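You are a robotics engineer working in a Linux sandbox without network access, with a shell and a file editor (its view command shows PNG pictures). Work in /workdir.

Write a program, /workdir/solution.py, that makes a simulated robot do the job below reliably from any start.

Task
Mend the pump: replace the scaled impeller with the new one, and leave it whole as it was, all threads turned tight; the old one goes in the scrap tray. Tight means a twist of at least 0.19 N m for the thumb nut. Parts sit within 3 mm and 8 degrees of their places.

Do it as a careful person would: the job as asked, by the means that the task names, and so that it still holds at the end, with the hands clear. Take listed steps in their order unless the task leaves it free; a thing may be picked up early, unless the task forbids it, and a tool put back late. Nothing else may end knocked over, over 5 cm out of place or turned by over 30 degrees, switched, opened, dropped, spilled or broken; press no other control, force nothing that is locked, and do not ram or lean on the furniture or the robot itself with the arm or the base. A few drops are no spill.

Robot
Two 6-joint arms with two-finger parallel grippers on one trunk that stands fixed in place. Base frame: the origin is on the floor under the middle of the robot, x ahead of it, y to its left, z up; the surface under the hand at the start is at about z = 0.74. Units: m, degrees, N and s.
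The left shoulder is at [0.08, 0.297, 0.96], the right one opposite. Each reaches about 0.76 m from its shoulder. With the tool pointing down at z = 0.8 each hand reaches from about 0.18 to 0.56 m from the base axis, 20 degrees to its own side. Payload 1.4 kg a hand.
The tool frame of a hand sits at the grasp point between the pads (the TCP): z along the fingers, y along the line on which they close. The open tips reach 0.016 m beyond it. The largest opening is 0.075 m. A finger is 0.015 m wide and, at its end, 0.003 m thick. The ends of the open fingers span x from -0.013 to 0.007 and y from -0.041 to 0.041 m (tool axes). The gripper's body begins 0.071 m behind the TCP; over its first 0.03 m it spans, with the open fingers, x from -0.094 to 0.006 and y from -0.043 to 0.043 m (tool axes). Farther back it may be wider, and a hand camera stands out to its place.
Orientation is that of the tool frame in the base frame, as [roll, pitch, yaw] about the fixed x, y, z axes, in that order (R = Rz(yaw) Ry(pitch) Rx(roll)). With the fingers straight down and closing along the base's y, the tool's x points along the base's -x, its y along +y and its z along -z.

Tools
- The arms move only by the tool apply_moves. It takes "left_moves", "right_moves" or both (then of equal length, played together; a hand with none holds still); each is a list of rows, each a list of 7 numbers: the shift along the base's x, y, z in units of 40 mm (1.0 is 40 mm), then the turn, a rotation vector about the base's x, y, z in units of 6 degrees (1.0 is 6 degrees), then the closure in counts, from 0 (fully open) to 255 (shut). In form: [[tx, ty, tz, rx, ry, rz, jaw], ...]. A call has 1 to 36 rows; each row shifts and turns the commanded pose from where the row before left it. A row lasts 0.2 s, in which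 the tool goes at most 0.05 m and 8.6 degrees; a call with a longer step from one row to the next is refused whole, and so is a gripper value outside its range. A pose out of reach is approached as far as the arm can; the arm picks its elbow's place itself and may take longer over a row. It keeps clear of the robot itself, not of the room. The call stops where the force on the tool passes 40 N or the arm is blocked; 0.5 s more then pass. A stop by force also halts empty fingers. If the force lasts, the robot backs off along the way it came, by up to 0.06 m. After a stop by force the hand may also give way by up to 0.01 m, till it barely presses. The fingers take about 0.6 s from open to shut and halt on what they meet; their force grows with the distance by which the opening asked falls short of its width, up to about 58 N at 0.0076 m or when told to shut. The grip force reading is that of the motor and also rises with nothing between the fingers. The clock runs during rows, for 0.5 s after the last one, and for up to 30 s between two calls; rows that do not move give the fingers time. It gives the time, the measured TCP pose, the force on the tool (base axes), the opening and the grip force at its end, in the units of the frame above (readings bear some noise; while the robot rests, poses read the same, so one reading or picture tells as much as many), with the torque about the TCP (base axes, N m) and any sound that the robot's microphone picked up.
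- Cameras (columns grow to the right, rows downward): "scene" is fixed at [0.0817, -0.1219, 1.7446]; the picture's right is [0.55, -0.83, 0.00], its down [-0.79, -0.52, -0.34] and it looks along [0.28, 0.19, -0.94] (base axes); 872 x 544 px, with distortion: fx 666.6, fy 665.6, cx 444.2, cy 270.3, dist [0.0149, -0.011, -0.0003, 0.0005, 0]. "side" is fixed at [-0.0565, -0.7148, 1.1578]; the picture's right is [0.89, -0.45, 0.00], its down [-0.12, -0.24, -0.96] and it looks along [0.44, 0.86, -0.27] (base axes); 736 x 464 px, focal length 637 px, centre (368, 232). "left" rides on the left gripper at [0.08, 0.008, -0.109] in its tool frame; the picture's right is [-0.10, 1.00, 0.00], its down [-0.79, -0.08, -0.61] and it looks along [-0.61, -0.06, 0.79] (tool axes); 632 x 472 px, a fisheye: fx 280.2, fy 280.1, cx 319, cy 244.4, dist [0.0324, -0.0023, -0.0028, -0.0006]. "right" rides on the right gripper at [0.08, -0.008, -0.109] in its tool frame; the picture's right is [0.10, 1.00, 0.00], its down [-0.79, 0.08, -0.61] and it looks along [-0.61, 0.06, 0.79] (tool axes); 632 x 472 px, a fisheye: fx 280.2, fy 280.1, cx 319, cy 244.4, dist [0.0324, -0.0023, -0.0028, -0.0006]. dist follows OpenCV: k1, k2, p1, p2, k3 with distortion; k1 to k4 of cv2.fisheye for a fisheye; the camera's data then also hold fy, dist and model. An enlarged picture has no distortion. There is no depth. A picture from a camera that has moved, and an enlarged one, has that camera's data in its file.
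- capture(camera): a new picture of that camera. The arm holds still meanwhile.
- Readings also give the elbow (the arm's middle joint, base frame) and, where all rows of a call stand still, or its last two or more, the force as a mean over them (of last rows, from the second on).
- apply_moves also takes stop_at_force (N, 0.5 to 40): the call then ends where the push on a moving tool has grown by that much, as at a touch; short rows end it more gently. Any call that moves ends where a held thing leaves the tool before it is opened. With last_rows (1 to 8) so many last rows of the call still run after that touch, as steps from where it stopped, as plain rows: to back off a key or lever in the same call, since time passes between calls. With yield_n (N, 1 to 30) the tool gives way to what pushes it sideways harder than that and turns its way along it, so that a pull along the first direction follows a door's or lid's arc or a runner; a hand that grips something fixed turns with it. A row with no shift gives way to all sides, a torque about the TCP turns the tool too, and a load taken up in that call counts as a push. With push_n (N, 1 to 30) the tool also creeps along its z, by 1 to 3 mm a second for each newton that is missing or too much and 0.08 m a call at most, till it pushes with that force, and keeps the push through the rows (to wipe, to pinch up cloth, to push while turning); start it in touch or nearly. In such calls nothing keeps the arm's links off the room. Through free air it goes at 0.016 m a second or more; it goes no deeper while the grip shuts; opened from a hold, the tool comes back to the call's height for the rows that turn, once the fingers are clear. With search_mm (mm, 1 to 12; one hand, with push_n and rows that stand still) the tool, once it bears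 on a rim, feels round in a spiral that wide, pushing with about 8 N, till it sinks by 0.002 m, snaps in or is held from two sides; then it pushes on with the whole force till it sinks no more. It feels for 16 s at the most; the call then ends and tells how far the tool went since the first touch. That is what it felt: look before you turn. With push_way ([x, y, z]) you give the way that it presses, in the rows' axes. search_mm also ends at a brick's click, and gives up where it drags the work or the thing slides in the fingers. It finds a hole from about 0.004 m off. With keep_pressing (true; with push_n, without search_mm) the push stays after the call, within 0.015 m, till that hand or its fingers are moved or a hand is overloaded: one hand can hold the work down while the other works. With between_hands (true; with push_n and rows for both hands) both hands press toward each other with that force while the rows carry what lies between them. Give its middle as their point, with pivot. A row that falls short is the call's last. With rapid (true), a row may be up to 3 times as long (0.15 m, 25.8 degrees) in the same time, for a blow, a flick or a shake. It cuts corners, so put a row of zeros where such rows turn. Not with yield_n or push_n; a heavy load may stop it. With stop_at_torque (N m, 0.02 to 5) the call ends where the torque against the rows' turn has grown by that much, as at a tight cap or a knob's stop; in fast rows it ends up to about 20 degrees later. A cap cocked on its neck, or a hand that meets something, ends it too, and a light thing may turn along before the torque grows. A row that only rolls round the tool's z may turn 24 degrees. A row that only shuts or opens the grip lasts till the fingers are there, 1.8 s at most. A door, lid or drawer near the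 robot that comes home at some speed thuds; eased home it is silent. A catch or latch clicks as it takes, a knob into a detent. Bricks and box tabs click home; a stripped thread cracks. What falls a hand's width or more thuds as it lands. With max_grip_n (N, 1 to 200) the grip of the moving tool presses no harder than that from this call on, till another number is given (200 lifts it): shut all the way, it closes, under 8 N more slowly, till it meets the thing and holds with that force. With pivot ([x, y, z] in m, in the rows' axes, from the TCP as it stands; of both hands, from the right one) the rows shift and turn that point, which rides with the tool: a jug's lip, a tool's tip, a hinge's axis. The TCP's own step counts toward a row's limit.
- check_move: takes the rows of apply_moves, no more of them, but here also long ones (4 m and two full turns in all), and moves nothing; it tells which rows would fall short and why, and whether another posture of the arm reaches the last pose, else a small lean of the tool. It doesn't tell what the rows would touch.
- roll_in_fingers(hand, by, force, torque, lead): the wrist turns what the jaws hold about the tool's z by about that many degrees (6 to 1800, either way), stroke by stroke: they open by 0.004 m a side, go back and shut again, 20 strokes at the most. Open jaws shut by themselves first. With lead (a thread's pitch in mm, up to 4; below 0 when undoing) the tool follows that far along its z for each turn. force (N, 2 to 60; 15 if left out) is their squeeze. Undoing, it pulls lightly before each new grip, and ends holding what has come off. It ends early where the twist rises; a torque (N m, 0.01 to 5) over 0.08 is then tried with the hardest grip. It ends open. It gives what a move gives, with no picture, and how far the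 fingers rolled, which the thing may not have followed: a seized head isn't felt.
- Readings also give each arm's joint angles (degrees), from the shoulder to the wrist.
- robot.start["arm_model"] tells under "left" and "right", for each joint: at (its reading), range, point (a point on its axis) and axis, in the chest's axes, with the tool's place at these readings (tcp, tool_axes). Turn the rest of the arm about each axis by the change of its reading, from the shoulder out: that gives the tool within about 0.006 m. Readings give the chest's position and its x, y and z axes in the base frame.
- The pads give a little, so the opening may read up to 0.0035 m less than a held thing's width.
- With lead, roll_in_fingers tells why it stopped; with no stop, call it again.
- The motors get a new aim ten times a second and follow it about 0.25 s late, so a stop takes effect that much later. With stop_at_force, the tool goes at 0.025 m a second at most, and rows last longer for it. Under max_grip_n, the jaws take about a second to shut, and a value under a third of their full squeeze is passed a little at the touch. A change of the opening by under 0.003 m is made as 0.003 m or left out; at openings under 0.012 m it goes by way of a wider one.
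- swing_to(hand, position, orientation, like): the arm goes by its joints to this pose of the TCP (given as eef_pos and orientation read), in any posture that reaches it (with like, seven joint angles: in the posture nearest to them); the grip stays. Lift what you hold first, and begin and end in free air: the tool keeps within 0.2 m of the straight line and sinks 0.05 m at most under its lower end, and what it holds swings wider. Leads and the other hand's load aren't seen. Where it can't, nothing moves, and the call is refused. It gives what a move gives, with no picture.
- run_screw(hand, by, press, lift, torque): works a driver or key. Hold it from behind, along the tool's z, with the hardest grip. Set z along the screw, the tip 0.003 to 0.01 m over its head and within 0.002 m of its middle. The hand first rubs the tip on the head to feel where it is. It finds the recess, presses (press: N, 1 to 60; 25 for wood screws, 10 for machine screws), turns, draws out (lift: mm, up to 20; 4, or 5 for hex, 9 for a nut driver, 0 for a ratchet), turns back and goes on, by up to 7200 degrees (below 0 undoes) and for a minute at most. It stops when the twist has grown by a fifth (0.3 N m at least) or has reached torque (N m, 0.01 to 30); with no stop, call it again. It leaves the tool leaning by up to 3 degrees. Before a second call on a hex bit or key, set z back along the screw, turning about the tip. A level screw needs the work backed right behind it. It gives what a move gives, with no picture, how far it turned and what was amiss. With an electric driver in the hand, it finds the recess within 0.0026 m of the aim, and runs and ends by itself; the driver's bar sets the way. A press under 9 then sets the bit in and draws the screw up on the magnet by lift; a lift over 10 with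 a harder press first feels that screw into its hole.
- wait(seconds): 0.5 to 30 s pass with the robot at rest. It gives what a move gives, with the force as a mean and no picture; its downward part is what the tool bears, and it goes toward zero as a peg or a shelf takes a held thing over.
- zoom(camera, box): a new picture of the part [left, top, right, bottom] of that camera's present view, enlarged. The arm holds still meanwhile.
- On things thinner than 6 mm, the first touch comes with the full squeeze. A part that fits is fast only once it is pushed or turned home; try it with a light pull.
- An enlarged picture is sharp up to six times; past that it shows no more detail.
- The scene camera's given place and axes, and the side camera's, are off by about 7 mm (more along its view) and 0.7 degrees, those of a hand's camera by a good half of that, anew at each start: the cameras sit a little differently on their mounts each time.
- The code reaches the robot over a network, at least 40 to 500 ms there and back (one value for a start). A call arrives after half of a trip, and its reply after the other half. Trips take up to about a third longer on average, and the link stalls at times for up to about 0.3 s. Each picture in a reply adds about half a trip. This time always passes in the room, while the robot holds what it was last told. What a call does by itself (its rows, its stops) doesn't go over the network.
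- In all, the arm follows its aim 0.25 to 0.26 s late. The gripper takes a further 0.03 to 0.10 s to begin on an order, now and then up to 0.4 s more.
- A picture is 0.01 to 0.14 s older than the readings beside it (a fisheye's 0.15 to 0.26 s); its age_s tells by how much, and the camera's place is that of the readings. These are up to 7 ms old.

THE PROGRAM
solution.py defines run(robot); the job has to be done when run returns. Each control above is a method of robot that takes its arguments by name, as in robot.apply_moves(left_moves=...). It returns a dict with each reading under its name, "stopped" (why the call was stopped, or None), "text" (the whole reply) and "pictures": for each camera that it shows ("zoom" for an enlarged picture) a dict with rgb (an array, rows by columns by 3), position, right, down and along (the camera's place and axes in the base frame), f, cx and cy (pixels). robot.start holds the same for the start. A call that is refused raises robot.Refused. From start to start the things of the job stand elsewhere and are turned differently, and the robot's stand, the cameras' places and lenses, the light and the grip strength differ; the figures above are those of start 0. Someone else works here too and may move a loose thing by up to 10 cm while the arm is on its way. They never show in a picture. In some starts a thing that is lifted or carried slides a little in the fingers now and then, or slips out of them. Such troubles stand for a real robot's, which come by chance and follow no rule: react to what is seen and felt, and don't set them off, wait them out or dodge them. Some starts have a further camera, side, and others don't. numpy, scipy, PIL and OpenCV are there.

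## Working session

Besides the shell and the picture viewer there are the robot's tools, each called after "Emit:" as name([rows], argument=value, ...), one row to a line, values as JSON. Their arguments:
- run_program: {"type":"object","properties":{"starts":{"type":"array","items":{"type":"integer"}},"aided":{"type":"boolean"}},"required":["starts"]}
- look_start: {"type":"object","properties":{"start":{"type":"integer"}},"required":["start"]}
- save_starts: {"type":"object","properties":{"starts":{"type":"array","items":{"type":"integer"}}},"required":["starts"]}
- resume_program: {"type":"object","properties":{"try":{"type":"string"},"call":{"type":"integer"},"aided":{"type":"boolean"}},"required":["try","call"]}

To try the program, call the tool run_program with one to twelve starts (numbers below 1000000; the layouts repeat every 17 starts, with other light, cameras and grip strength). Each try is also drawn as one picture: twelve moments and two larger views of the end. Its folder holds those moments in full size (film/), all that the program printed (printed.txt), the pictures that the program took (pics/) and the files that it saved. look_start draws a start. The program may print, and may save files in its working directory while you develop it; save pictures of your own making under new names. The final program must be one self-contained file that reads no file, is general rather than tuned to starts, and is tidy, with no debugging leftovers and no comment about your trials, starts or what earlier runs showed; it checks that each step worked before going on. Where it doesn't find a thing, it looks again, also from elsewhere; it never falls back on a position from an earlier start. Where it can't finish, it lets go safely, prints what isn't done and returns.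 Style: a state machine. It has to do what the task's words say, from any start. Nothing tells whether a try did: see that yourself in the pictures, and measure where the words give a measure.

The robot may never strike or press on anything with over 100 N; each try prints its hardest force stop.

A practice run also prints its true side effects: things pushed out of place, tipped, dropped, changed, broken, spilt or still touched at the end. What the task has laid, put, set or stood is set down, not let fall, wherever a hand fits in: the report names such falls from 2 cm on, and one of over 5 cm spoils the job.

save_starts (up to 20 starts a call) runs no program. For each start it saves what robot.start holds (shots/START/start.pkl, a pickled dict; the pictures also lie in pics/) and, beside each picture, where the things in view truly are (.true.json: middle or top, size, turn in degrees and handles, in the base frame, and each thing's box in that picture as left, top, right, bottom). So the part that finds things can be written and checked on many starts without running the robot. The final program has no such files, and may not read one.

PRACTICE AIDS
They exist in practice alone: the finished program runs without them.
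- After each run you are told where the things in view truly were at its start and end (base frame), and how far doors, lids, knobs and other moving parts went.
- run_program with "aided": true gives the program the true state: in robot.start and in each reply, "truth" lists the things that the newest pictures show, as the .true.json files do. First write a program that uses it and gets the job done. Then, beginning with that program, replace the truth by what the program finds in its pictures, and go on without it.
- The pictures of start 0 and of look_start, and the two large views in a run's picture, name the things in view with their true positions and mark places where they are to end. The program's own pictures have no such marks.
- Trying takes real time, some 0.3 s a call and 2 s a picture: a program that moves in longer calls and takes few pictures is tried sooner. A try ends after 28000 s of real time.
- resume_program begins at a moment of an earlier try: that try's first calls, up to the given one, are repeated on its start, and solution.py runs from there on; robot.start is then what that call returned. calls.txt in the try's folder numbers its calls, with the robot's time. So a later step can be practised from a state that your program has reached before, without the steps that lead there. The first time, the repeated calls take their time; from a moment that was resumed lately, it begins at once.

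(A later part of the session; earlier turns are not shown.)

View /tmp/s.png

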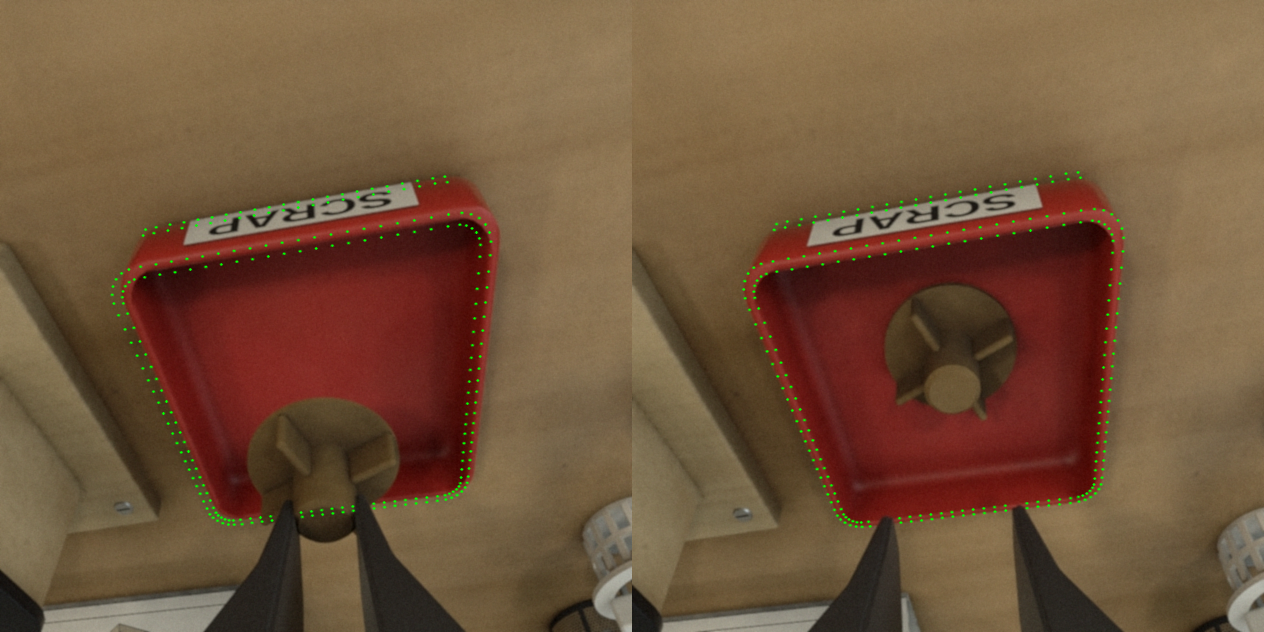

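```bash
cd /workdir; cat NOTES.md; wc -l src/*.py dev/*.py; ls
```

```text
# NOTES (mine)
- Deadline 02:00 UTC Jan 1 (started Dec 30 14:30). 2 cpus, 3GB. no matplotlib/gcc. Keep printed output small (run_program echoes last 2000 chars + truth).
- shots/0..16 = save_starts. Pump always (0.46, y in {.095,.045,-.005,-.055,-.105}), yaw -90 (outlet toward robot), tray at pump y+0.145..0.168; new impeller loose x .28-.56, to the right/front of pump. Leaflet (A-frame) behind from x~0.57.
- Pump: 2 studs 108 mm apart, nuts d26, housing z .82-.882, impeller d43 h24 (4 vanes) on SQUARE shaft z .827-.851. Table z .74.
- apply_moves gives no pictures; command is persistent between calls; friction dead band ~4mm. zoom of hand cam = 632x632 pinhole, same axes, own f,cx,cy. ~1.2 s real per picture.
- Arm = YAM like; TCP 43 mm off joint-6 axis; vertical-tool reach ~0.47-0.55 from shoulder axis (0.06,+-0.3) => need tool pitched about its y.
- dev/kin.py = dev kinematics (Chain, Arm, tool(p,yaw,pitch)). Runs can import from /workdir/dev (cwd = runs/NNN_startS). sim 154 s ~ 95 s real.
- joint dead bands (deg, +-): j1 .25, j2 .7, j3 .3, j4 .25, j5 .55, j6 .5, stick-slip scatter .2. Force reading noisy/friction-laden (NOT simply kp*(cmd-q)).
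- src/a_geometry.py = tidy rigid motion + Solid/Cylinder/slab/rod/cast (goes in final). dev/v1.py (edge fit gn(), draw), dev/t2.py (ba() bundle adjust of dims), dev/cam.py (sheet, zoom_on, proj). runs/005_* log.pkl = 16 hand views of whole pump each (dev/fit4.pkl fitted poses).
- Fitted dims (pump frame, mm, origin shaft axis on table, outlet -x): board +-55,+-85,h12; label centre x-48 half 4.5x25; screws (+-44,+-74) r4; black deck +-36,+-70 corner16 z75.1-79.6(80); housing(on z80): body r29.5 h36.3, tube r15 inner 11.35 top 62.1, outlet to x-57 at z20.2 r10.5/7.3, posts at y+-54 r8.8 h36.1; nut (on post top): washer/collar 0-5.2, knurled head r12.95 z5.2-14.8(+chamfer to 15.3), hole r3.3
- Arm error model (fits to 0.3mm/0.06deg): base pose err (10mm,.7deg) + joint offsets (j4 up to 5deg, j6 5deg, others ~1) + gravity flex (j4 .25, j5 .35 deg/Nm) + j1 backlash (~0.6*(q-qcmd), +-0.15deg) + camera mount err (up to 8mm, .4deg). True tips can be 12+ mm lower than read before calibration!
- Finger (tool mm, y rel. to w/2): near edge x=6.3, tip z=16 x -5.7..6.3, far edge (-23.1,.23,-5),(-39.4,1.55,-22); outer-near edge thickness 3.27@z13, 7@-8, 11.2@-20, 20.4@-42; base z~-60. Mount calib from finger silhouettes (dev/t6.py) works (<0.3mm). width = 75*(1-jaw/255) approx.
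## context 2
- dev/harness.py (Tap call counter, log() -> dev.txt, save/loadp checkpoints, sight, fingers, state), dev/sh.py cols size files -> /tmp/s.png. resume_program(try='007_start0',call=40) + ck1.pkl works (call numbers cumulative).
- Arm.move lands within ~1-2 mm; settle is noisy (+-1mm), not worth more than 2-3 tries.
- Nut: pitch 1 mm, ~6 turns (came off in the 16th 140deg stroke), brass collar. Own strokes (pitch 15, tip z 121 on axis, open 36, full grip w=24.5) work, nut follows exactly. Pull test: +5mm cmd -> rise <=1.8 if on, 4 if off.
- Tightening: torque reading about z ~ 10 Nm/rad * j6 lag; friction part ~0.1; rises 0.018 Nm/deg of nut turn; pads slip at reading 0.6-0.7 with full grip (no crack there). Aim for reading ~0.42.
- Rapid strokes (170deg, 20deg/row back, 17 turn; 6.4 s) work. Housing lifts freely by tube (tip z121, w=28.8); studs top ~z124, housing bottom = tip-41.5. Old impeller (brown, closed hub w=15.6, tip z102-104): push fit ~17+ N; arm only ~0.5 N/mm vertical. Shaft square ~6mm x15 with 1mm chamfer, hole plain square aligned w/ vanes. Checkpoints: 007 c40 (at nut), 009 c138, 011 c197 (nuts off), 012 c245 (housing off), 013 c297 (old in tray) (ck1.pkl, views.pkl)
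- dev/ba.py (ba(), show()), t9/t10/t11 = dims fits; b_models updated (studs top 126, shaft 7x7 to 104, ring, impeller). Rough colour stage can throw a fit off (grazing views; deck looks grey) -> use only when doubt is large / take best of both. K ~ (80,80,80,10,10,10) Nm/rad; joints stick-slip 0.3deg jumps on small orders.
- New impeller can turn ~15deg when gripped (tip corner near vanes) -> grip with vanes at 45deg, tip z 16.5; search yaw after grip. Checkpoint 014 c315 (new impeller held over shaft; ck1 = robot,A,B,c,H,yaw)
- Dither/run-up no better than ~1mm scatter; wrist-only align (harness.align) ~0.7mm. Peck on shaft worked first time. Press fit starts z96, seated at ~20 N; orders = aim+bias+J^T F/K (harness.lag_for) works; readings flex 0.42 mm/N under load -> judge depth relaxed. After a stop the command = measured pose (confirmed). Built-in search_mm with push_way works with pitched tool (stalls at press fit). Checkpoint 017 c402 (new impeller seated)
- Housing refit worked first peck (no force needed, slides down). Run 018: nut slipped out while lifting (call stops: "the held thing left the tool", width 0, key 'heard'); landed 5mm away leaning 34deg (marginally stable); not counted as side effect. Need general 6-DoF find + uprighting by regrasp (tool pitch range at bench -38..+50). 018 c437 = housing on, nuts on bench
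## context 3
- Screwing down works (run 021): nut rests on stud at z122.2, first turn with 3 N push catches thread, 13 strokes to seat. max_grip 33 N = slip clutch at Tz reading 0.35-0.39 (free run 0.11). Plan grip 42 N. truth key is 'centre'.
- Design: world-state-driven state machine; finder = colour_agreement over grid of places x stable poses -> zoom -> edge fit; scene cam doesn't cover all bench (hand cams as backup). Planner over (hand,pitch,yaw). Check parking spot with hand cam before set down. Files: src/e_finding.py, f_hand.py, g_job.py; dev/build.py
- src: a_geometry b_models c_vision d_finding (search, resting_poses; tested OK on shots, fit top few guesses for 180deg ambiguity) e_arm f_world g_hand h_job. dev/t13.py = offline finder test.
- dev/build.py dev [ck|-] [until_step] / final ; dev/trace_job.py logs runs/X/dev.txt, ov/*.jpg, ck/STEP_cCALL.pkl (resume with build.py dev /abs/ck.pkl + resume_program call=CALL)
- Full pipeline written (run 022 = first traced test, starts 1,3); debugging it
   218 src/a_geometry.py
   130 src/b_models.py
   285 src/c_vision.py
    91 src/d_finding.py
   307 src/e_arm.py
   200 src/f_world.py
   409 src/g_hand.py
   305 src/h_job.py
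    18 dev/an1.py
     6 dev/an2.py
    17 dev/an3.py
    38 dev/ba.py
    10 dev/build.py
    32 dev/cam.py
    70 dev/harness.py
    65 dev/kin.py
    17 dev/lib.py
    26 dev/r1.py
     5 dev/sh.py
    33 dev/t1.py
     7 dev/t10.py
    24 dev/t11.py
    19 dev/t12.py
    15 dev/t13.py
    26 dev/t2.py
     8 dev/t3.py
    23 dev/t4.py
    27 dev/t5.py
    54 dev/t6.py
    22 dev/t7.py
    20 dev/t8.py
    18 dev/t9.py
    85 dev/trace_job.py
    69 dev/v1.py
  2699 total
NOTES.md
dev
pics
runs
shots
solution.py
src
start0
```

```bash
cd /workdir; cat src/a_geometry.py src/b_models.py
```

```text
from enum import Enum, auto
from operator import attrgetter

import cv2
import numpy as np
from scipy.spatial import ConvexHull, cKDTree
from scipy.spatial.transform import Rotation

MM = 0.001
DEG = np.pi / 180
X, Y, Z = np.eye(3)


# ---------------------------------------------------------------- rigid motions

def turn(vector):
    return cv2.Rodrigues(np.asarray(vector, float))[0]


def turn_vector(matrix):
    return Rotation.from_matrix(matrix).as_rotvec()


def pose(position=(0, 0, 0), axes=None):
    result = np.eye(4)
    result[:3, 3] = position
    if axes is not None:
        result[:3, :3] = axes
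    return result


def upright(position, yaw=0.0):
    return pose(position, turn(Z * yaw))


def inverse(frame):
    return pose(-frame[:3, :3].T @ frame[:3, 3], frame[:3, :3].T)


def apply(frame, points):
    return np.asarray(points) @ frame[:3, :3].T + frame[:3, 3]


def nudged(frame, step):
    """The frame shifted by step[:3] and turned about its own origin by step[3:]."""
    return pose(frame[:3, 3] + step[:3], turn(step[3:]) @ frame[:3, :3])


def shifted(frame, shift):
    return pose(frame[:3, 3] + shift, frame[:3, :3])


def difference(frame, other):
    """The step that nudges other into frame."""
    return np.r_[frame[:3, 3] - other[:3, 3], turn_vector(frame[:3, :3] @ other[:3, :3].T)]


def heading(frame):
    return np.arctan2(frame[1, 0], frame[0, 0])


def lean(frame):
    return np.arccos(np.clip(frame[2, 2], -1, 1))


def wrap(angle, period=2 * np.pi):
    return (angle + period / 2) % period - period / 2


def norm(vectors):
    return np.linalg.norm(vectors, axis=-1)


def unit(vectors):
    return vectors / np.maximum(norm(vectors), 1e-12)[..., None]


def grid(centre, half, step):
    """Points on a level square grid, as rows of x, y and z."""
    x, y = (np.arange(-(h // step), h // step + 0.5) * step for h in np.broadcast_to(half, 2))
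    return np.add(centre, np.stack(np.meshgrid(x, y, [0.0], indexing="ij"), -1).reshape(-1, 3))


def around(count):
    angles = (np.arange(count) + 0.5) * 2 * np.pi / count
    return np.c_[np.cos(angles), np.sin(angles)]


# ---------------------------------------------------------------- solids

class Solid:
    """A convex body of one colour. trust weighs its outline in a fit."""

    def __init__(self, corners, colour, trust=1.0, edges=()):
        self.colour, self.trust = colour, trust
        self.corners = np.asarray(corners, float)
        self.planes = np.unique(ConvexHull(self.corners).equations.round(7), axis=0)
        self.edges = edges

    def hit(self, eye, rays):
        """How far along each ray the body is met; infinite where it is missed."""
        slope = rays @ self.planes[:, :3].T
        reach = -(self.planes[:, :3] @ eye + self.planes[:, 3]) / np.where(slope == 0, 1e-12, slope)
        enter = np.where(slope < 0, reach, -np.inf).max(axis=1)
        leave = np.where(slope >= 0, reach, np.inf).min(axis=1)
        return np.where((enter < leave) & (enter > 0), enter, np.inf)

    def gap(self, points):
        """About how far each point lies outside the body."""
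        return (points @ self.planes[:, :3].T + self.planes[:, 3]).max(axis=-1)

    def outline(self, eye):
        """Points on the edges, and the edges' directions there."""
        points, directions = [np.empty((0, 3))], [np.empty((0, 3))]
        for first, second, count in self.edges:
            start, end = self.corners[first], self.corners[second]
            points.append(start + np.outer((np.arange(count) + 0.5) / count, end - start))
            directions.append(np.tile(unit(end - start), (count, 1)))
        return np.vstack(points), np.vstack(directions)


class Rim(Solid):
    """An outline that hides nothing."""

    def hit(self, eye, rays):
        return np.full(len(rays), np.inf)

    def gap(self, points):
        return np.full(len(points), np.inf)


class Cylinder:
    """A round body that begins at foot and runs along one of the part's axes."""

    def __init__(self, foot, length, radius, colour, trust=1.0, axis=2, count=40):
        self.colour, self.trust = colour, trust
        self.foot, self.length, self.radius = np.asarray(foot, float), length, radius
        self.axis, self.across = np.eye(3)[axis], np.delete(np.eye(3), axis, axis=0)
        self.count = count
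        rim = self.foot + radius * around(12) @ self.across
        self.corners = np.vstack([rim, rim + length * self.axis])

    def hit(self, eye, rays):
        centre, flat = self.across @ (eye - self.foot), rays @ self.across.T
        square, half = np.maximum((flat ** 2).sum(axis=1), 1e-12), flat @ centre
        gap = half ** 2 - square * (centre @ centre - self.radius ** 2)
        root = np.sqrt(np.maximum(gap, 0))
        slope, level = rays @ self.axis + 1e-12, self.axis @ (eye - self.foot)
        ends = np.array([-level / slope, (self.length - level) / slope])
        enter = np.maximum((-half - root) / square, ends.min(axis=0))
        leave = np.minimum((-half + root) / square, ends.max(axis=0))
        return np.where((gap > 0) & (enter < leave) & (enter > 0), enter, np.inf)

    def gap(self, points):
        level = (points - self.foot) @ self.axis
        return np.maximum(norm((points - self.foot) @ self.across.T) - self.radius,
                          np.maximum(-level, level - self.length))

    def outline(self, eye):
        spokes = around(self.count) @ self.across
        rim, tangents = self.foot + self.radius * spokes, np.cross(self.axis, spokes)
        if self.length < MM:
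            return rim + self.length * self.axis, tangents
        points, directions = [rim, rim + self.length * self.axis], [tangents, tangents]
        toward = self.across.T @ self.across @ (eye - self.foot)
        cosine = min(self.radius / max(norm(toward), 1e-9), 1.0)
        count = self.count // 3
        heights = np.outer((np.arange(count) + 0.5) / count * self.length, self.axis)
        for sine in np.array([-1, 1]) * np.sqrt(1 - cosine ** 2):
            spoke = cosine * unit(toward) + sine * np.cross(self.axis, unit(toward))
            points.append(self.foot + self.radius * spoke + heights)
            directions.append(np.tile(self.axis, (count, 1)))
        return np.vstack(points), np.vstack(directions)


def slab(centre, half, heights, colour, trust=1.0, corner=0.0, spacing=3.0, kind=Solid):
    """A plate with square or rounded corners, given in millimetres."""
    steps = np.linspace(0, np.pi / 2, 7) if corner else np.zeros(1)
    ring = np.array([
        np.add(centre, np.multiply(signs, np.subtract(half, corner)))
        + corner * np.array([np.cos(angle + k * np.pi / 2), np.sin(angle + k * np.pi / 2)])
        for k, signs in enumerate([(1, 1), (-1, 1), (-1, -1), (1, -1)]) for angle in steps])
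    size = len(ring)
    corners = np.vstack([np.c_[ring, np.full(size, height)] for height in heights])
    pairs = [(size + k, size + (k + 1) % size) for k in range(size)]
    if heights[1] - heights[0] > 1:
        pairs += [(k, (k + 1) % size) for k in range(size)]
        pairs += [] if corner else [(k, size + k) for k in range(size)]
    edges = [(a, b, max(1, round(norm(corners[a] - corners[b]) / spacing))) for a, b in pairs]
    return kind(corners * MM, colour, trust, edges)


def rod(foot, length, radius, colour, trust=1.0, axis=2, count=40):
    """A cylinder given in millimetres."""
    return Cylinder(np.multiply(foot, MM), length * MM, radius * MM, colour, trust, axis, count)


def cast(bodies, eye, rays):
    """Distance and colour of what each ray meets first. bodies holds (solids, pose) pairs."""
    depth, colour = np.full(len(rays), np.inf), np.full(len(rays), "", "U8")
    for solids, frame in bodies:
        local_eye, local_rays = apply(inverse(frame), eye), rays @ frame[:3, :3]
        for solid in solids:
            reach = solid.hit(local_eye, local_rays)
            nearer = reach < depth
            depth[nearer], colour[nearer] = reach[nearer], solid.colour
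    return depth, colour


def gaps(bodies, points):
    """How far each point lies from the nearest of the bodies."""
    nearest = np.full(len(points), np.inf)
    for solids, frame in bodies:
        local = apply(inverse(frame), points)
        for solid in solids:
            nearest = np.minimum(nearest, solid.gap(local))
    return nearest


# ---------------------------------------------------------------- the pump and its parts
# All places are in the pump's frame: its origin is on the bench under the shaft, z is up,
# the outlet points along -x. A part's origin is the middle of its underside.

STUD_Y = 54.0
STUD_TOP = 126.0
DECK = 80.0
POST = 36.1
SEAT = 87.0
SHAFT_TOP = 104.0
TRAY_FLOOR = 4.0

STAND = [
    slab((0, 0), (54.8, 84.8), (0, 11.9), "wood", 0.3, spacing=5),
    slab((-47.9, 0), (4.5, 24.9), (11.9, 12.1), "brass"),
    slab((0, 0), (35.9, 70.0), (74.8, 79.7), "black", corner=16),
    slab((0, 0), (30, 66), (12, 75), "", 0),
    slab((0, 0), (37, 33), (20, 66), "", 0),
    *[rod((43.9 * a, 73.9 * b, 11.9), 0.3, 4, "white", count=12) for a in (-1, 1) for b in (-1, 1)],
    *[rod((0, STUD_Y * side, DECK), 45.3, 2.87, "steel", count=24) for side in (-1, 1)],
    rod((0, 0, 81.4), 2.8, 24.9, "red", count=60),
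    rod((0, 0, DECK), 7, 22.5, "black", 0),
    slab((0, 0), (3.5, 3.5), (SEAT, 102.5), "steel", spacing=1.5),
    slab((0, 0), (2.5, 2.5), (103.9, SHAFT_TOP), "steel", spacing=1.5),
]
TRAY = [
    slab((0, 0), (48.5, 48.5), (0, TRAY_FLOOR), "red", 0.5, corner=9, spacing=4),
    slab((0, 0), (50, 50), (24.7, 24.8), "red", corner=10, spacing=4, kind=Rim),
    slab((0, 0), (47.4, 47.4), (24.7, 24.8), "red", 0.5, corner=7.4, spacing=4, kind=Rim),
    *[slab((48.5 * side, 0), (1.2, 47), (0, 24.7), "red", 0) for side in (-1, 1)],
    *[slab((0, 48.5 * side), (47, 1.2), (0, 24.7), "red", 0) for side in (-1, 1)],
]


def housing(z=0.0):
    return [
        rod((0, 0, z), 36.0, 29.55, "white", count=60),
        rod((0, 0, z + 36.0), 26.0, 15.0, "white"),
        rod((0, 0, z + 62.0), 0.1, 11.35, ""),
        rod((-57, 0, z + 20.0), 37, 10.55, "white", axis=0),
        rod((-57.1, 0, z + 20.0), 0.1, 7.3, "", axis=0, count=20),
        slab((0, 0), (1.9, 50), (z, z + 33.5), "white", 0.3),
        *[rod((0, STUD_Y * side, z), POST, 9.0, "white") for side in (-1, 1)],
        *[rod((0, STUD_Y * side, z + POST), 0.1, 3.42, "", 2.0, count=16) for side in (-1, 1)],
    ]


def nut(y=0.0, z=0.0):
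    return [
        rod((0, y, z), 5.2, 7, "brass", 0.5),
        rod((0, y, z + 5.2), 9.55, 12.95, "brass", count=48),
        rod((0, y, z + 14.75), 0.55, 12.05, "brass", 0.5),
        rod((0, y, z + 15.3), 0.1, 3.35, "", 2.0, count=16),
    ]


def impeller(colour):
    return [
        rod((0, 0, 0), 1.9, 21.55, colour, count=60),
        rod((0, 0, 1.9), 20.8, 8.53, colour),
        rod((0, 0, 24.1), 0.1, 7.1, colour, 0.5),
        slab((0, 0), (21.2, 1.1), (1.9, 13.2), colour, spacing=1.5),
        slab((0, 0), (1.1, 21.2), (1.9, 13.2), colour, spacing=1.5),
    ]


COVERED_STAND = STAND + housing(DECK)
WHOLE_PUMP = COVERED_STAND + nut(STUD_Y, DECK + POST) + nut(-STUD_Y, DECK + POST)


# ---------------------------------------------------------------- the gripper, in tool axes

TIP = np.array([0.3, 0, 16]) * MM
WIDEST = 75 * MM
FINGER_SECTIONS = [
    # z, far x, inner y, outer y at the near edge
    (15.6, -5.9, 0.0, 2.8), (-5, -23.1, 0.25, 6.5), (-22, -39.4, 1.55, 12.0), (-58, -85.0, 2.5, 24.0)]
FINGER_EDGES = [
    # the two ends, the number of points, and whether the edge shows from inside or outside
    ((-5.67, 0, 16), (-23.11, 0.23, -5), 14, "inner"),
    ((-23.11, 0.23, -5), (-39.43, 1.55, -22), 10, "inner"),
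    ((-4.17, 0, 16), (4.5, 0, 16), 6, "inner"),
    ((6.3, 3.27, 13), (6.3, 6.99, -8), 16, "outer"),
    ((6.3, 11.19, -20), (6.3, 20.4, -42), 14, "outer"),
    ((6.3, 0.2, 15.21), (6.3, 1.2, 15.21), 5, "end"),
]
GRIPPER_BODY = [slab((-44, 0), (50, 52), (-101, -60), "black", 0)]
BODY_POINTS = np.vstack([
    grid((-44, 0, -71), (50, 50), 12.5), grid((-44, 0, -120), (50, 50), 25), grid((-44, 0, -190), (50, 50), 25),
    grid((82, 0, -104), (16, 24), 8), grid((90, 0, -130), (16, 24), 8)]) * MM


def finger_solids(side):
    rings = [[(x, side * y, z) for x in (6.3, far) for y in (inner, outer)]
             for z, far, inner, outer in FINGER_SECTIONS]
    return [Solid(np.array(a + b) * MM, "finger", 0) for a, b in zip(rings, rings[1:])]


FINGERS = {side: finger_solids(side) for side in (-1, 1)}


def gripper(tool, width):
    """The gripper as (solids, pose) pairs."""
    return [(GRIPPER_BODY, tool)] + [
        (FINGERS[side], tool @ pose(Y * side * width / 2)) for side in (-1, 1)]


def finger_points(width):
    """Points all over the ends of both fingers."""
    sections, heights = np.array(FINGER_SECTIONS[::-1]), np.arange(16.0, -59, -4)
    far, inner, outer = (np.interp(heights, sections[:, 0], sections[:, k]) for k in (1, 2, 3))
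    finger = np.vstack([np.c_[6.3 + share * (far - 6.3), y, heights]
                        for share in np.linspace(0, 1, 4) for y in (inner, outer)]) * MM + Y * width / 2
    return np.vstack([finger, finger * (1, -1, 1)])


def finger_outline(width, eye):
    """Points and directions of the finger edges that stand out against the background."""
    points, directions = [], []
    for side in (-1, 1):
        aside = width / 2 - side * eye[1]
        for start, end, count, kind in FINGER_EDGES:
            if (kind == "inner" and aside < 8 * MM) or (kind == "outer" and aside > 40 * MM):
                continue
            line = np.linspace(start, end, 2 * count + 1)[1::2] * MM + Y * width / 2
            points.append(line * (1, side, 1))
            directions.append(np.tile(unit(np.subtract(end, start) * (1, side, 1)), (count, 1)))
    return np.vstack(points), np.vstack(directions)
```

```bash
cd /workdir; cat src/c_vision.py src/d_finding.py
```

```text
# ---------------------------------------------------------------- pictures

# Mean and spread of each colour, as the logarithms of brightness, red / green and
# green / blue, counted from the bench top's.
COLOURS = {
    "wood": ((0.0, -0.01, 0.01), (0.50, 0.06, 0.09)),
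    "brown": ((-0.55, 0.05, 0.08), (0.30, 0.06, 0.09)),
    "black": ((-1.2, -0.18, -0.27), (0.40, 0.10, 0.12)),
    "white": ((0.15, -0.17, -0.23), (0.45, 0.06, 0.08)),
    "brass": ((-0.35, 0.08, 0.60), (0.55, 0.14, 0.24)),
    "red": ((-0.65, 0.85, -0.25), (0.50, 0.35, 0.20)),
}


def tints(rgb):
    logs = np.log(cv2.GaussianBlur(rgb.astype(np.float32), (0, 0), 0.8) + 6)
    return np.stack([logs.mean(axis=-1), logs[..., 0] - logs[..., 1], logs[..., 1] - logs[..., 2]], -1)


def camera_pose(picture):
    axes = np.array([picture["right"], picture["down"], picture["along"]]).T
    return pose(picture["position"], Rotation.from_matrix(axes).as_matrix())


def sample(image, pixels):
    """Bilinear values of an image at an array of (column, row) pairs."""
    flat = (pixels.reshape(-1, 2) - 0.5).astype(np.float32)
    lookup = np.resize(flat, (len(flat) // 1024 + 1, 1024, 2))
    values = cv2.remap(image, lookup, None, cv2.INTER_LINEAR, borderMode=cv2.BORDER_REPLICATE)
    return values.reshape(-1, *image.shape[2:])[:len(flat)].reshape(pixels.shape[:-1] + image.shape[2:])


class View:
    """A picture, the pose of its camera, and the colour that the bench has in that camera."""

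    def __init__(self, picture, frame, bench=None):
        self.picture, self.frame, self.bench = picture, frame, bench
        self.size = np.array(picture["rgb"].shape[1::-1])
        self.smooth = cv2.GaussianBlur(picture["rgb"].astype(np.float32), (0, 0), 0.8)
        self.shares = None

    @property
    def eye(self):
        return self.frame[:3, 3]

    def project(self, points):
        picture = self.picture
        x, y, z = np.moveaxis((np.asarray(points) - self.eye) @ self.frame[:3, :3], -1, 0)
        if picture.get("model") == "fisheye":
            off_axis = np.hypot(x, y) + 1e-12
            angle = np.arctan2(off_axis, z)
            scale = angle * np.polyval([*picture["dist"][::-1], 1], angle ** 2) / off_axis
            x, y = x * scale, y * scale
        else:
            x, y = x / np.maximum(z, MM), y / np.maximum(z, MM)
            if picture.get("model") == "radial":
                k1, k2, p1, p2, k3 = picture["dist"]
                square = np.minimum(x * x + y * y, 2)
                scale = np.polyval([k3, k2, k1, 1], square)
                x, y = (x * scale + 2 * p1 * x * y + p2 * (square + 2 * x * x),
                        y * scale + 2 * p2 * x * y + p1 * (square + 2 * y * y))
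        return np.stack([picture["cx"] + picture["f"] * x,
                         picture["cy"] + picture.get("fy", picture["f"]) * y], -1)

    def contains(self, pixels, border=4):
        return ((pixels > border) & (pixels < self.size - border)).all(axis=-1)

    def pixels_per_metre(self, point):
        along = unit(point - self.eye)
        across = unit(np.cross(along, self.frame[:3, 1]))
        return norm(self.project(point + MM * across) - self.project(point)) / MM

    def share(self, colour):
        """For each pixel, how likely it is to show that colour."""
        if self.shares is None:
            tint = tints(self.picture["rgb"]) - self.bench
            odds = {name: np.exp(-0.5 * (((tint - mean) / spread) ** 2).sum(axis=-1))
                    for name, (mean, spread) in COLOURS.items()}
            total = sum(odds.values()) + 0.01
            self.shares = {name: (odd / total).astype(np.float32) for name, odd in odds.items()}
        return self.shares[colour]

    def bench_colour(self, points):
        """The commonest warm colour among these points on the bench."""
        pixels = self.project(points)
        tint = sample(tints(self.picture["rgb"]), pixels[self.contains(pixels)])
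        return np.median(tint[tint[:, 1] + tint[:, 2] > 0.3], axis=0)

    def box_round(self, centre, radius):
        along = unit(centre - self.eye)
        across = unit(np.cross(along, self.frame[:3, 1]))
        pixels = self.project(centre + radius * around(12) @ np.array([across, np.cross(along, across)]))
        low = np.clip(pixels.min(axis=0), 0, self.size - 40)
        return [int(v) for v in (*low, *np.clip(pixels.max(axis=0), low + 40, self.size))]


# ---------------------------------------------------------------- fitting a model to pictures

class Edges:
    """Points of an outline, and the steps in colour that a picture has across each of them."""

    def __init__(self, view, points, directions, trust, reach, sides=()):
        self.view, self.points, self.trust = view, points, trust
        self.pixels = view.project(points)
        along = unit(view.project(points + 0.1 * MM * directions) - self.pixels)
        self.across = along[:, ::-1] * (-1, 1)
        steps = np.arange(-int(reach) - 2, int(reach) + 3.0)
        line = self.pixels[:, None] + steps[:, None] * self.across[:, None]
        profile = sum(sample(view.smooth, line + k * along[:, None]) for k in (-1.5, 0, 1.5)) / 3
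        slope = norm(profile[:, 2:] - profile[:, :-2]) / 2
        before, peak, after = slope[:, :-2], slope[:, 1:-1], slope[:, 2:]
        self.offsets = steps[2:-2] + np.clip(
            (before - after) / 2 / np.minimum(before - 2 * peak + after, -1e-6), -0.5, 0.5)
        self.strength = np.where((peak > before) & (peak >= after) & (peak > 1.2), np.minimum(peak, 25), 0)
        for sign, colours in zip((1, -1), sides):
            for colour in COLOURS.keys() & set(colours):
                chosen = colours == colour
                beside = line[chosen, 2:-2] + 3 * sign * self.across[chosen, None]
                self.strength[chosen] *= 0.3 + 0.7 * sample(view.share(colour), beside)

    def match(self, points, tolerance):
        """Distance in pixels from each moved point to its edge, and the weight that it gets."""
        moved = ((self.view.project(points) - self.pixels) * self.across).sum(axis=1)
        misses = self.offsets - moved[:, None]
        best = (np.sqrt(self.strength) * np.exp(-0.5 * (misses / tolerance) ** 2)).argmax(axis=1)
        rows = np.arange(len(points))
        miss, strength = misses[rows, best], self.strength[rows, best]
        return miss, np.minimum(strength / 6, 1) / (1 + (miss / tolerance / 0.6) ** 2) ** 2

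    def slopes(self, points, pivot):
        """Pixels across the edge for each part of a small motion about the pivot."""
        pixels = self.view.project(points)
        shift = np.array([((self.view.project(points + 1e-5 * axis) - pixels) * self.across).sum(axis=1)
                          for axis in (X, Y, Z)]).T / 1e-5
        return np.hstack([shift, np.cross(points - pivot, shift)])


def model_edges(view, solids, frame, others, reach):
    """The edges of a model that this view can see."""
    eye, scene = view.eye, [(solids, frame), *others]
    outlines = [(solid, *solid.outline(apply(inverse(frame), eye))) for solid in solids if solid.trust]
    points = apply(frame, np.vstack([outline[1] for outline in outlines]))
    directions = np.vstack([outline[2] for outline in outlines]) @ frame[:3, :3].T
    trust = np.concatenate([np.full(len(outline[1]), outline[0].trust) for outline in outlines])
    distance, rays = norm(points - eye), unit(points - eye)
    aside = unit(np.cross(rays, directions)) * (
        2.0 / view.pixels_per_metre(points.mean(axis=0)) / norm(points.mean(axis=0) - eye))
    depth, colour = cast(scene, eye, unit(np.vstack([rays + aside, rays - aside, rays + aside / 20, rays - aside / 20])))
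    depth, colour = depth.reshape(4, -1) - distance, colour.reshape(4, -1)
    cover = cast(others, eye, unit(np.vstack([rays + 2.5 * aside, rays - 2.5 * aside])))[0].reshape(2, -1)
    seen = ((depth[2:].max(axis=0) > -0.5 * MM) & (depth[:2].min(axis=0) > -12 * MM)
            & (cover.min(axis=0) > distance - 3 * MM) & view.contains(view.project(points)))
    trust = trust * np.where(colour[0] != colour[1], 1, np.where(depth[:2].max(axis=0) > 3 * MM, 0.5, 0.25))
    return Edges(view, points[seen], directions[seen], trust[seen], reach, colour[:2, seen])


def about(pivot, step):
    """A motion that turns about the pivot and shifts."""
    return nudged(pose(pivot), step) @ pose(-pivot)


class Fit:
    """A model's pose, how well its edges agree with the pictures, and the pose's information."""

    def __init__(self, frame, score=0.0, information=None, points=0.0):
        self.frame, self.score, self.information, self.points = frame, score, information, points


SCORE = attrgetter("score")


def fit_edges(views, edges_at, guess, spread, pivot, start=None, ranges=(3.0, 1.5, 0.8)):
    """Moves a model until its edges lie on those of the pictures, holding it near the guess.

    edges_at(view, frame, reach) gives the model's edges; ranges are search widths in mm.
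    """
    prior = np.diag(1 / np.square(spread)) if np.ndim(spread) == 1 else np.linalg.inv(spread)
    frame = guess if start is None else start
    handle = inverse(guess) @ pose(pivot)
    for width in ranges:
        reaches = [max(width * MM * view.pixels_per_metre(frame[:3, 3] + 0.01 * Z), 2 + 1.5 * width)
                   for view in views]
        found = [edges_at(view, frame, reach) for view, reach in zip(views, reaches)]
        motion = np.eye(4)
        for _ in range(5):
            centre = (motion @ frame @ handle)[:3, 3]
            information, pull = np.zeros((6, 6)), np.zeros(6)
            agreeing = total = 0.0
            for edges, reach in zip(found, reaches):
                points = apply(motion, edges.points)
                miss, weight = edges.match(points, 0.4 * reach)
                slopes = edges.slopes(points, centre)
                weighted = slopes.T * weight * edges.trust / (0.4 * reach) ** 2
                information, pull = information + weighted @ slopes, pull + weighted @ miss
                agreeing += edges.trust @ ((np.abs(miss) < 0.45 * reach) & (weight > 0.06))
                total += edges.trust.sum()
            astray = difference(motion @ frame @ handle, pose(pivot))
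            motion = about(centre, np.linalg.solve(information + prior, pull - prior @ astray)) @ motion
        frame = motion @ frame
    return Fit(frame, agreeing / max(total, 1e-6), information, total)


def colour_spots(view, solids, frame, others, across=26):
    """Visible points on a model and just round it, their colours, and +1 on it or -1 beside it."""
    corners = apply(frame, np.vstack([solid.corners for solid in solids]))
    centre = (corners.min(axis=0) + corners.max(axis=0)) / 2
    along = unit(centre - view.eye)
    right = unit(np.cross(along, view.frame[:3, 1]))
    axes = np.array([right, np.cross(along, right)])
    flat = (corners - view.eye) @ axes.T / ((corners - view.eye) @ along)[:, None]
    border = 0.15 * np.ptp(flat, axis=0).mean()
    mesh = np.meshgrid(*np.linspace(flat.min(axis=0) - border, flat.max(axis=0) + border, across).T)
    rays = unit(along + np.stack(mesh, -1).reshape(-1, 2) @ axes)
    depth, colour = cast([(solids, frame)], view.eye, rays)
    cover, backdrop = cast(others, view.eye, rays)
    on = np.isfinite(depth)
    names = [name for name in colour[on] if name in COLOURS and name != "wood"]
    main = max(sorted(set(names)), key=names.count) if names else "wood"
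    near = cv2.dilate(on.reshape(across, across).astype(np.uint8), np.ones((5, 5), np.uint8)).ravel() > 0
    depth = np.where(on, depth, norm(centre - view.eye))
    keep = near & (cover > depth) & np.where(on, np.isin(colour, list(COLOURS)), backdrop != main)
    weight = np.where(on, np.where(colour == "wood", 0.2, 1.0), -0.5)
    return (view.eye + rays * depth[:, None])[keep], np.where(on, colour, main)[keep], weight[keep]


def colour_agreement(view, points, colours, weight):
    """For each row of moved spots, how well the picture's colours suit them: -1 to 1."""
    pixels = view.project(points)
    share = np.zeros(pixels.shape[:2])
    for colour in set(colours):
        share[:, colours == colour] = sample(view.share(colour), pixels[:, colours == colour])
    inside = view.contains(pixels, 1)
    seen = np.maximum(inside @ np.abs(weight), 0.6 * np.abs(weight).sum() + 1e-6)
    return ((2 * share - 1) * inside) @ weight / seen


def fit_colours(view, solids, guess, spread, pivot, others, rounds=8):
    """A rough pose, from a shrinking random search for the one that best suits the colours."""
    points, colours, weight = colour_spots(view, solids, guess, others, 20 + len(solids))
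    random = np.random.default_rng(0)
    covariance = np.diag(np.square(spread)) if np.ndim(spread) == 1 else spread
    prior, mean = np.linalg.inv(covariance), np.zeros(6)
    for count in [500] + [150] * rounds:
        steps = random.multivariate_normal(mean, covariance, count)
        turned = (points - pivot) @ Rotation.from_rotvec(steps[:, 3:]).as_matrix().transpose(0, 2, 1)
        merit = colour_agreement(view, turned + pivot + steps[:, None, :3], colours, weight)
        best = steps[np.argsort(merit - 0.003 * ((steps @ prior) * steps).sum(axis=1))[-15:]]
        covariance = 0.3 * covariance + 0.7 * (best - mean).T @ (best - mean) / len(best)
        mean = best.mean(axis=0)
    return about(pivot, mean) @ guess


def locate(view, solids, guess, spread, others=(), pivot=None, rough=False):
    """The pose of a model near a guess, by its edges. If rough, its colours give a second start."""
    pivot = guess[:3, 3] if pivot is None else pivot
    starts = [guess] + ([fit_colours(view, solids, guess, spread, pivot, others)] if rough else [])
    fits = [fit_edges([view], lambda _, frame, reach: model_edges(view, solids, frame, others, reach),
                      guess, spread, pivot, start, (3.0, 2.0, 1.2, 0.7)) for start in starts]
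    return max(fits, key=SCORE)


def locate_fingers(views, widths):
    """The pose of the tool in views that are given in its own supposed frame."""
    def edges_at(view, frame, reach):
        points, directions = finger_outline(widths[views.index(view)], view.eye)
        points = apply(frame, points)
        seen = view.contains(view.project(points))
        return Edges(view, points[seen], directions[seen] @ frame[:3, :3].T, np.ones(seen.sum()), reach)

    random = np.random.default_rng(0)
    mean, covariance = np.zeros(3), np.eye(3) * (5 * MM) ** 2
    for count in [600] + [150] * 5:
        shifts, contrast = random.multivariate_normal(mean, covariance, count), 0
        for view in views:
            edges = edges_at(view, np.eye(4), 1)
            pixels = view.project(edges.points + shifts[:, None])
            contrast += np.abs(sample(view.share("black"), pixels + 4 * edges.across)
                               - sample(view.share("black"), pixels - 4 * edges.across)).sum(axis=1)
        best = shifts[np.argsort(contrast)[-12:]]
        covariance = 0.2 * covariance + 0.8 * (best - mean).T @ (best - mean) / len(best)
        mean = best.mean(axis=0)
    return fit_edges(views, edges_at, np.eye(4), [5 * MM] * 3 + [0.3 * DEG] * 3, views[0].eye,
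                     pose(mean), (2.0, 1.0, 0.5))


# ---------------------------------------------------------------- finding things

def resting_poses(solids, balance, period):
    """The ways in which a part can lie on a level surface, the upright one first."""
    corners = np.vstack([solid.corners for solid in solids])
    planes = ConvexHull(corners).equations
    poses, downs = [np.eye(4)], [-Z]
    for plane in planes[np.argsort(-(planes[:, :3] @ balance + planes[:, 3]))]:
        down = plane[:3]
        foot = balance - down * (down @ balance + plane[3])
        bearing = wrap(np.arctan2(down[1], down[0]), max(period, 1e-6))
        alike = np.r_[np.hypot(*down[:2]) * np.array([np.cos(bearing), np.sin(bearing)]), down[2]]
        if (planes[:, :3] @ foot + planes[:, 3]).max() < 0.05 * MM and norm(alike - downs).min() > 0.3:
            axis = np.cross(down, -Z)
            axes = turn(np.arccos(-down[2]) * (unit(axis) if norm(axis) > 1e-6 else X))
            poses.append(pose(-axes @ foot, axes))
            downs.append(alike)
    return poses


def edge_maps(view, tolerance):
    """For eight directions, how clearly an edge runs across it within so many pixels of each pixel."""
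    dx, dy = (cv2.Sobel(view.smooth, cv2.CV_32F, k, 1 - k) / 8 for k in (1, 0))
    disc = cv2.getStructuringElement(cv2.MORPH_ELLIPSE, (2 * int(tolerance) + 1,) * 2)
    slopes = [norm(dx * np.float32(np.cos(angle)) + dy * np.float32(np.sin(angle)))
              for angle in np.arange(8) * np.pi / 8]
    maps = [cv2.dilate(np.clip((slopes[k] - 2 * slopes[k - 4] - 1) / 4, 0, 1), disc) for k in range(8)]
    return [cv2.GaussianBlur(maps[k] - 0.5 * maps[k - 4], (0, 0), 0.5 + tolerance / 2) for k in range(8)]


def edge_agreement(view, maps, edges, shifts):
    """For each shift of a model's edges, how well the picture's edges suit them."""
    chosen = slice(None, None, len(edges.points) // 100 + 1)
    points, across, trust = edges.points[chosen], edges.across[chosen], edges.trust[chosen]
    directions = np.round(np.arctan2(across[:, 1], across[:, 0]) / (np.pi / 8)).astype(int) % 8
    total = np.zeros(len(shifts))
    for k in set(directions):
        pixels = view.project(points[directions == k] + shifts[:, None])
        total += (sample(maps[k], pixels) * view.contains(pixels)) @ trust[directions == k]
    return total / max(trust.sum(), 1e-6)


def search(view, solids, poses, places, step, others=(), count=1):
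    """Tries a model in each pose on each place. Gives the best guesses, the very best first.

    With a count over one, each pose gives that many guesses, on places well apart.
    """
    places = places[view.contains(view.project(places))]
    if not len(places):
        return []
    centre = np.median(places, axis=0)
    maps = edge_maps(view, 0.6 * step * view.pixels_per_metre(centre))
    found = []
    for rest in poses:
        frame, shifts = shifted(rest, centre), places - centre
        points, colours, weight = colour_spots(view, solids, frame, others, 12 + len(solids) // 3)
        edges = model_edges(view, solids, frame, others, 1)
        merit = np.concatenate([
            colour_agreement(view, points + part[:, None], colours, weight) + edge_agreement(view, maps, edges, part)
            for part in np.array_split(shifts, len(shifts) // 2000 + 1)])
        for _ in range(count):
            best = merit.argmax()
            found.append((merit[best], shifted(frame, shifts[best])))
            merit[norm(shifts - shifts[best]) < 25 * MM] = -np.inf
    return [frame for merit, frame in sorted(found, key=lambda guess: -guess[0]) if np.isfinite(merit)]


def apart(frames, distance):
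    """The frames without those that lie near an earlier one."""
    kept = []
    for frame in frames:
        if all(norm(frame[:3, 3] - other[:3, 3]) > distance for other in kept):
            kept.append(frame)
    return kept


def turns_of(rest, period, step):
    return [upright((0, 0, 0), yaw) @ rest
            for yaw in np.linspace(0, period, max(1, round(period / step)), endpoint=False)]


def best_turn(view, solids, frame, others, period):
    """The frame, turned about its own axis to where its edges suit the picture best."""
    def support(candidate):
        edges = model_edges(view, solids, candidate, others, 5)
        weight = edges.match(edges.points, 0.6 * MM * view.pixels_per_metre(frame[:3, 3]))[1]
        return weight @ edges.trust / max(edges.trust.sum(), 1e-6)

    yaws = np.arange(-period / 2, period / 2, 5 * DEG)
    return max((frame @ upright((0, 0, 0), yaw) for yaw in yaws), key=support)
```

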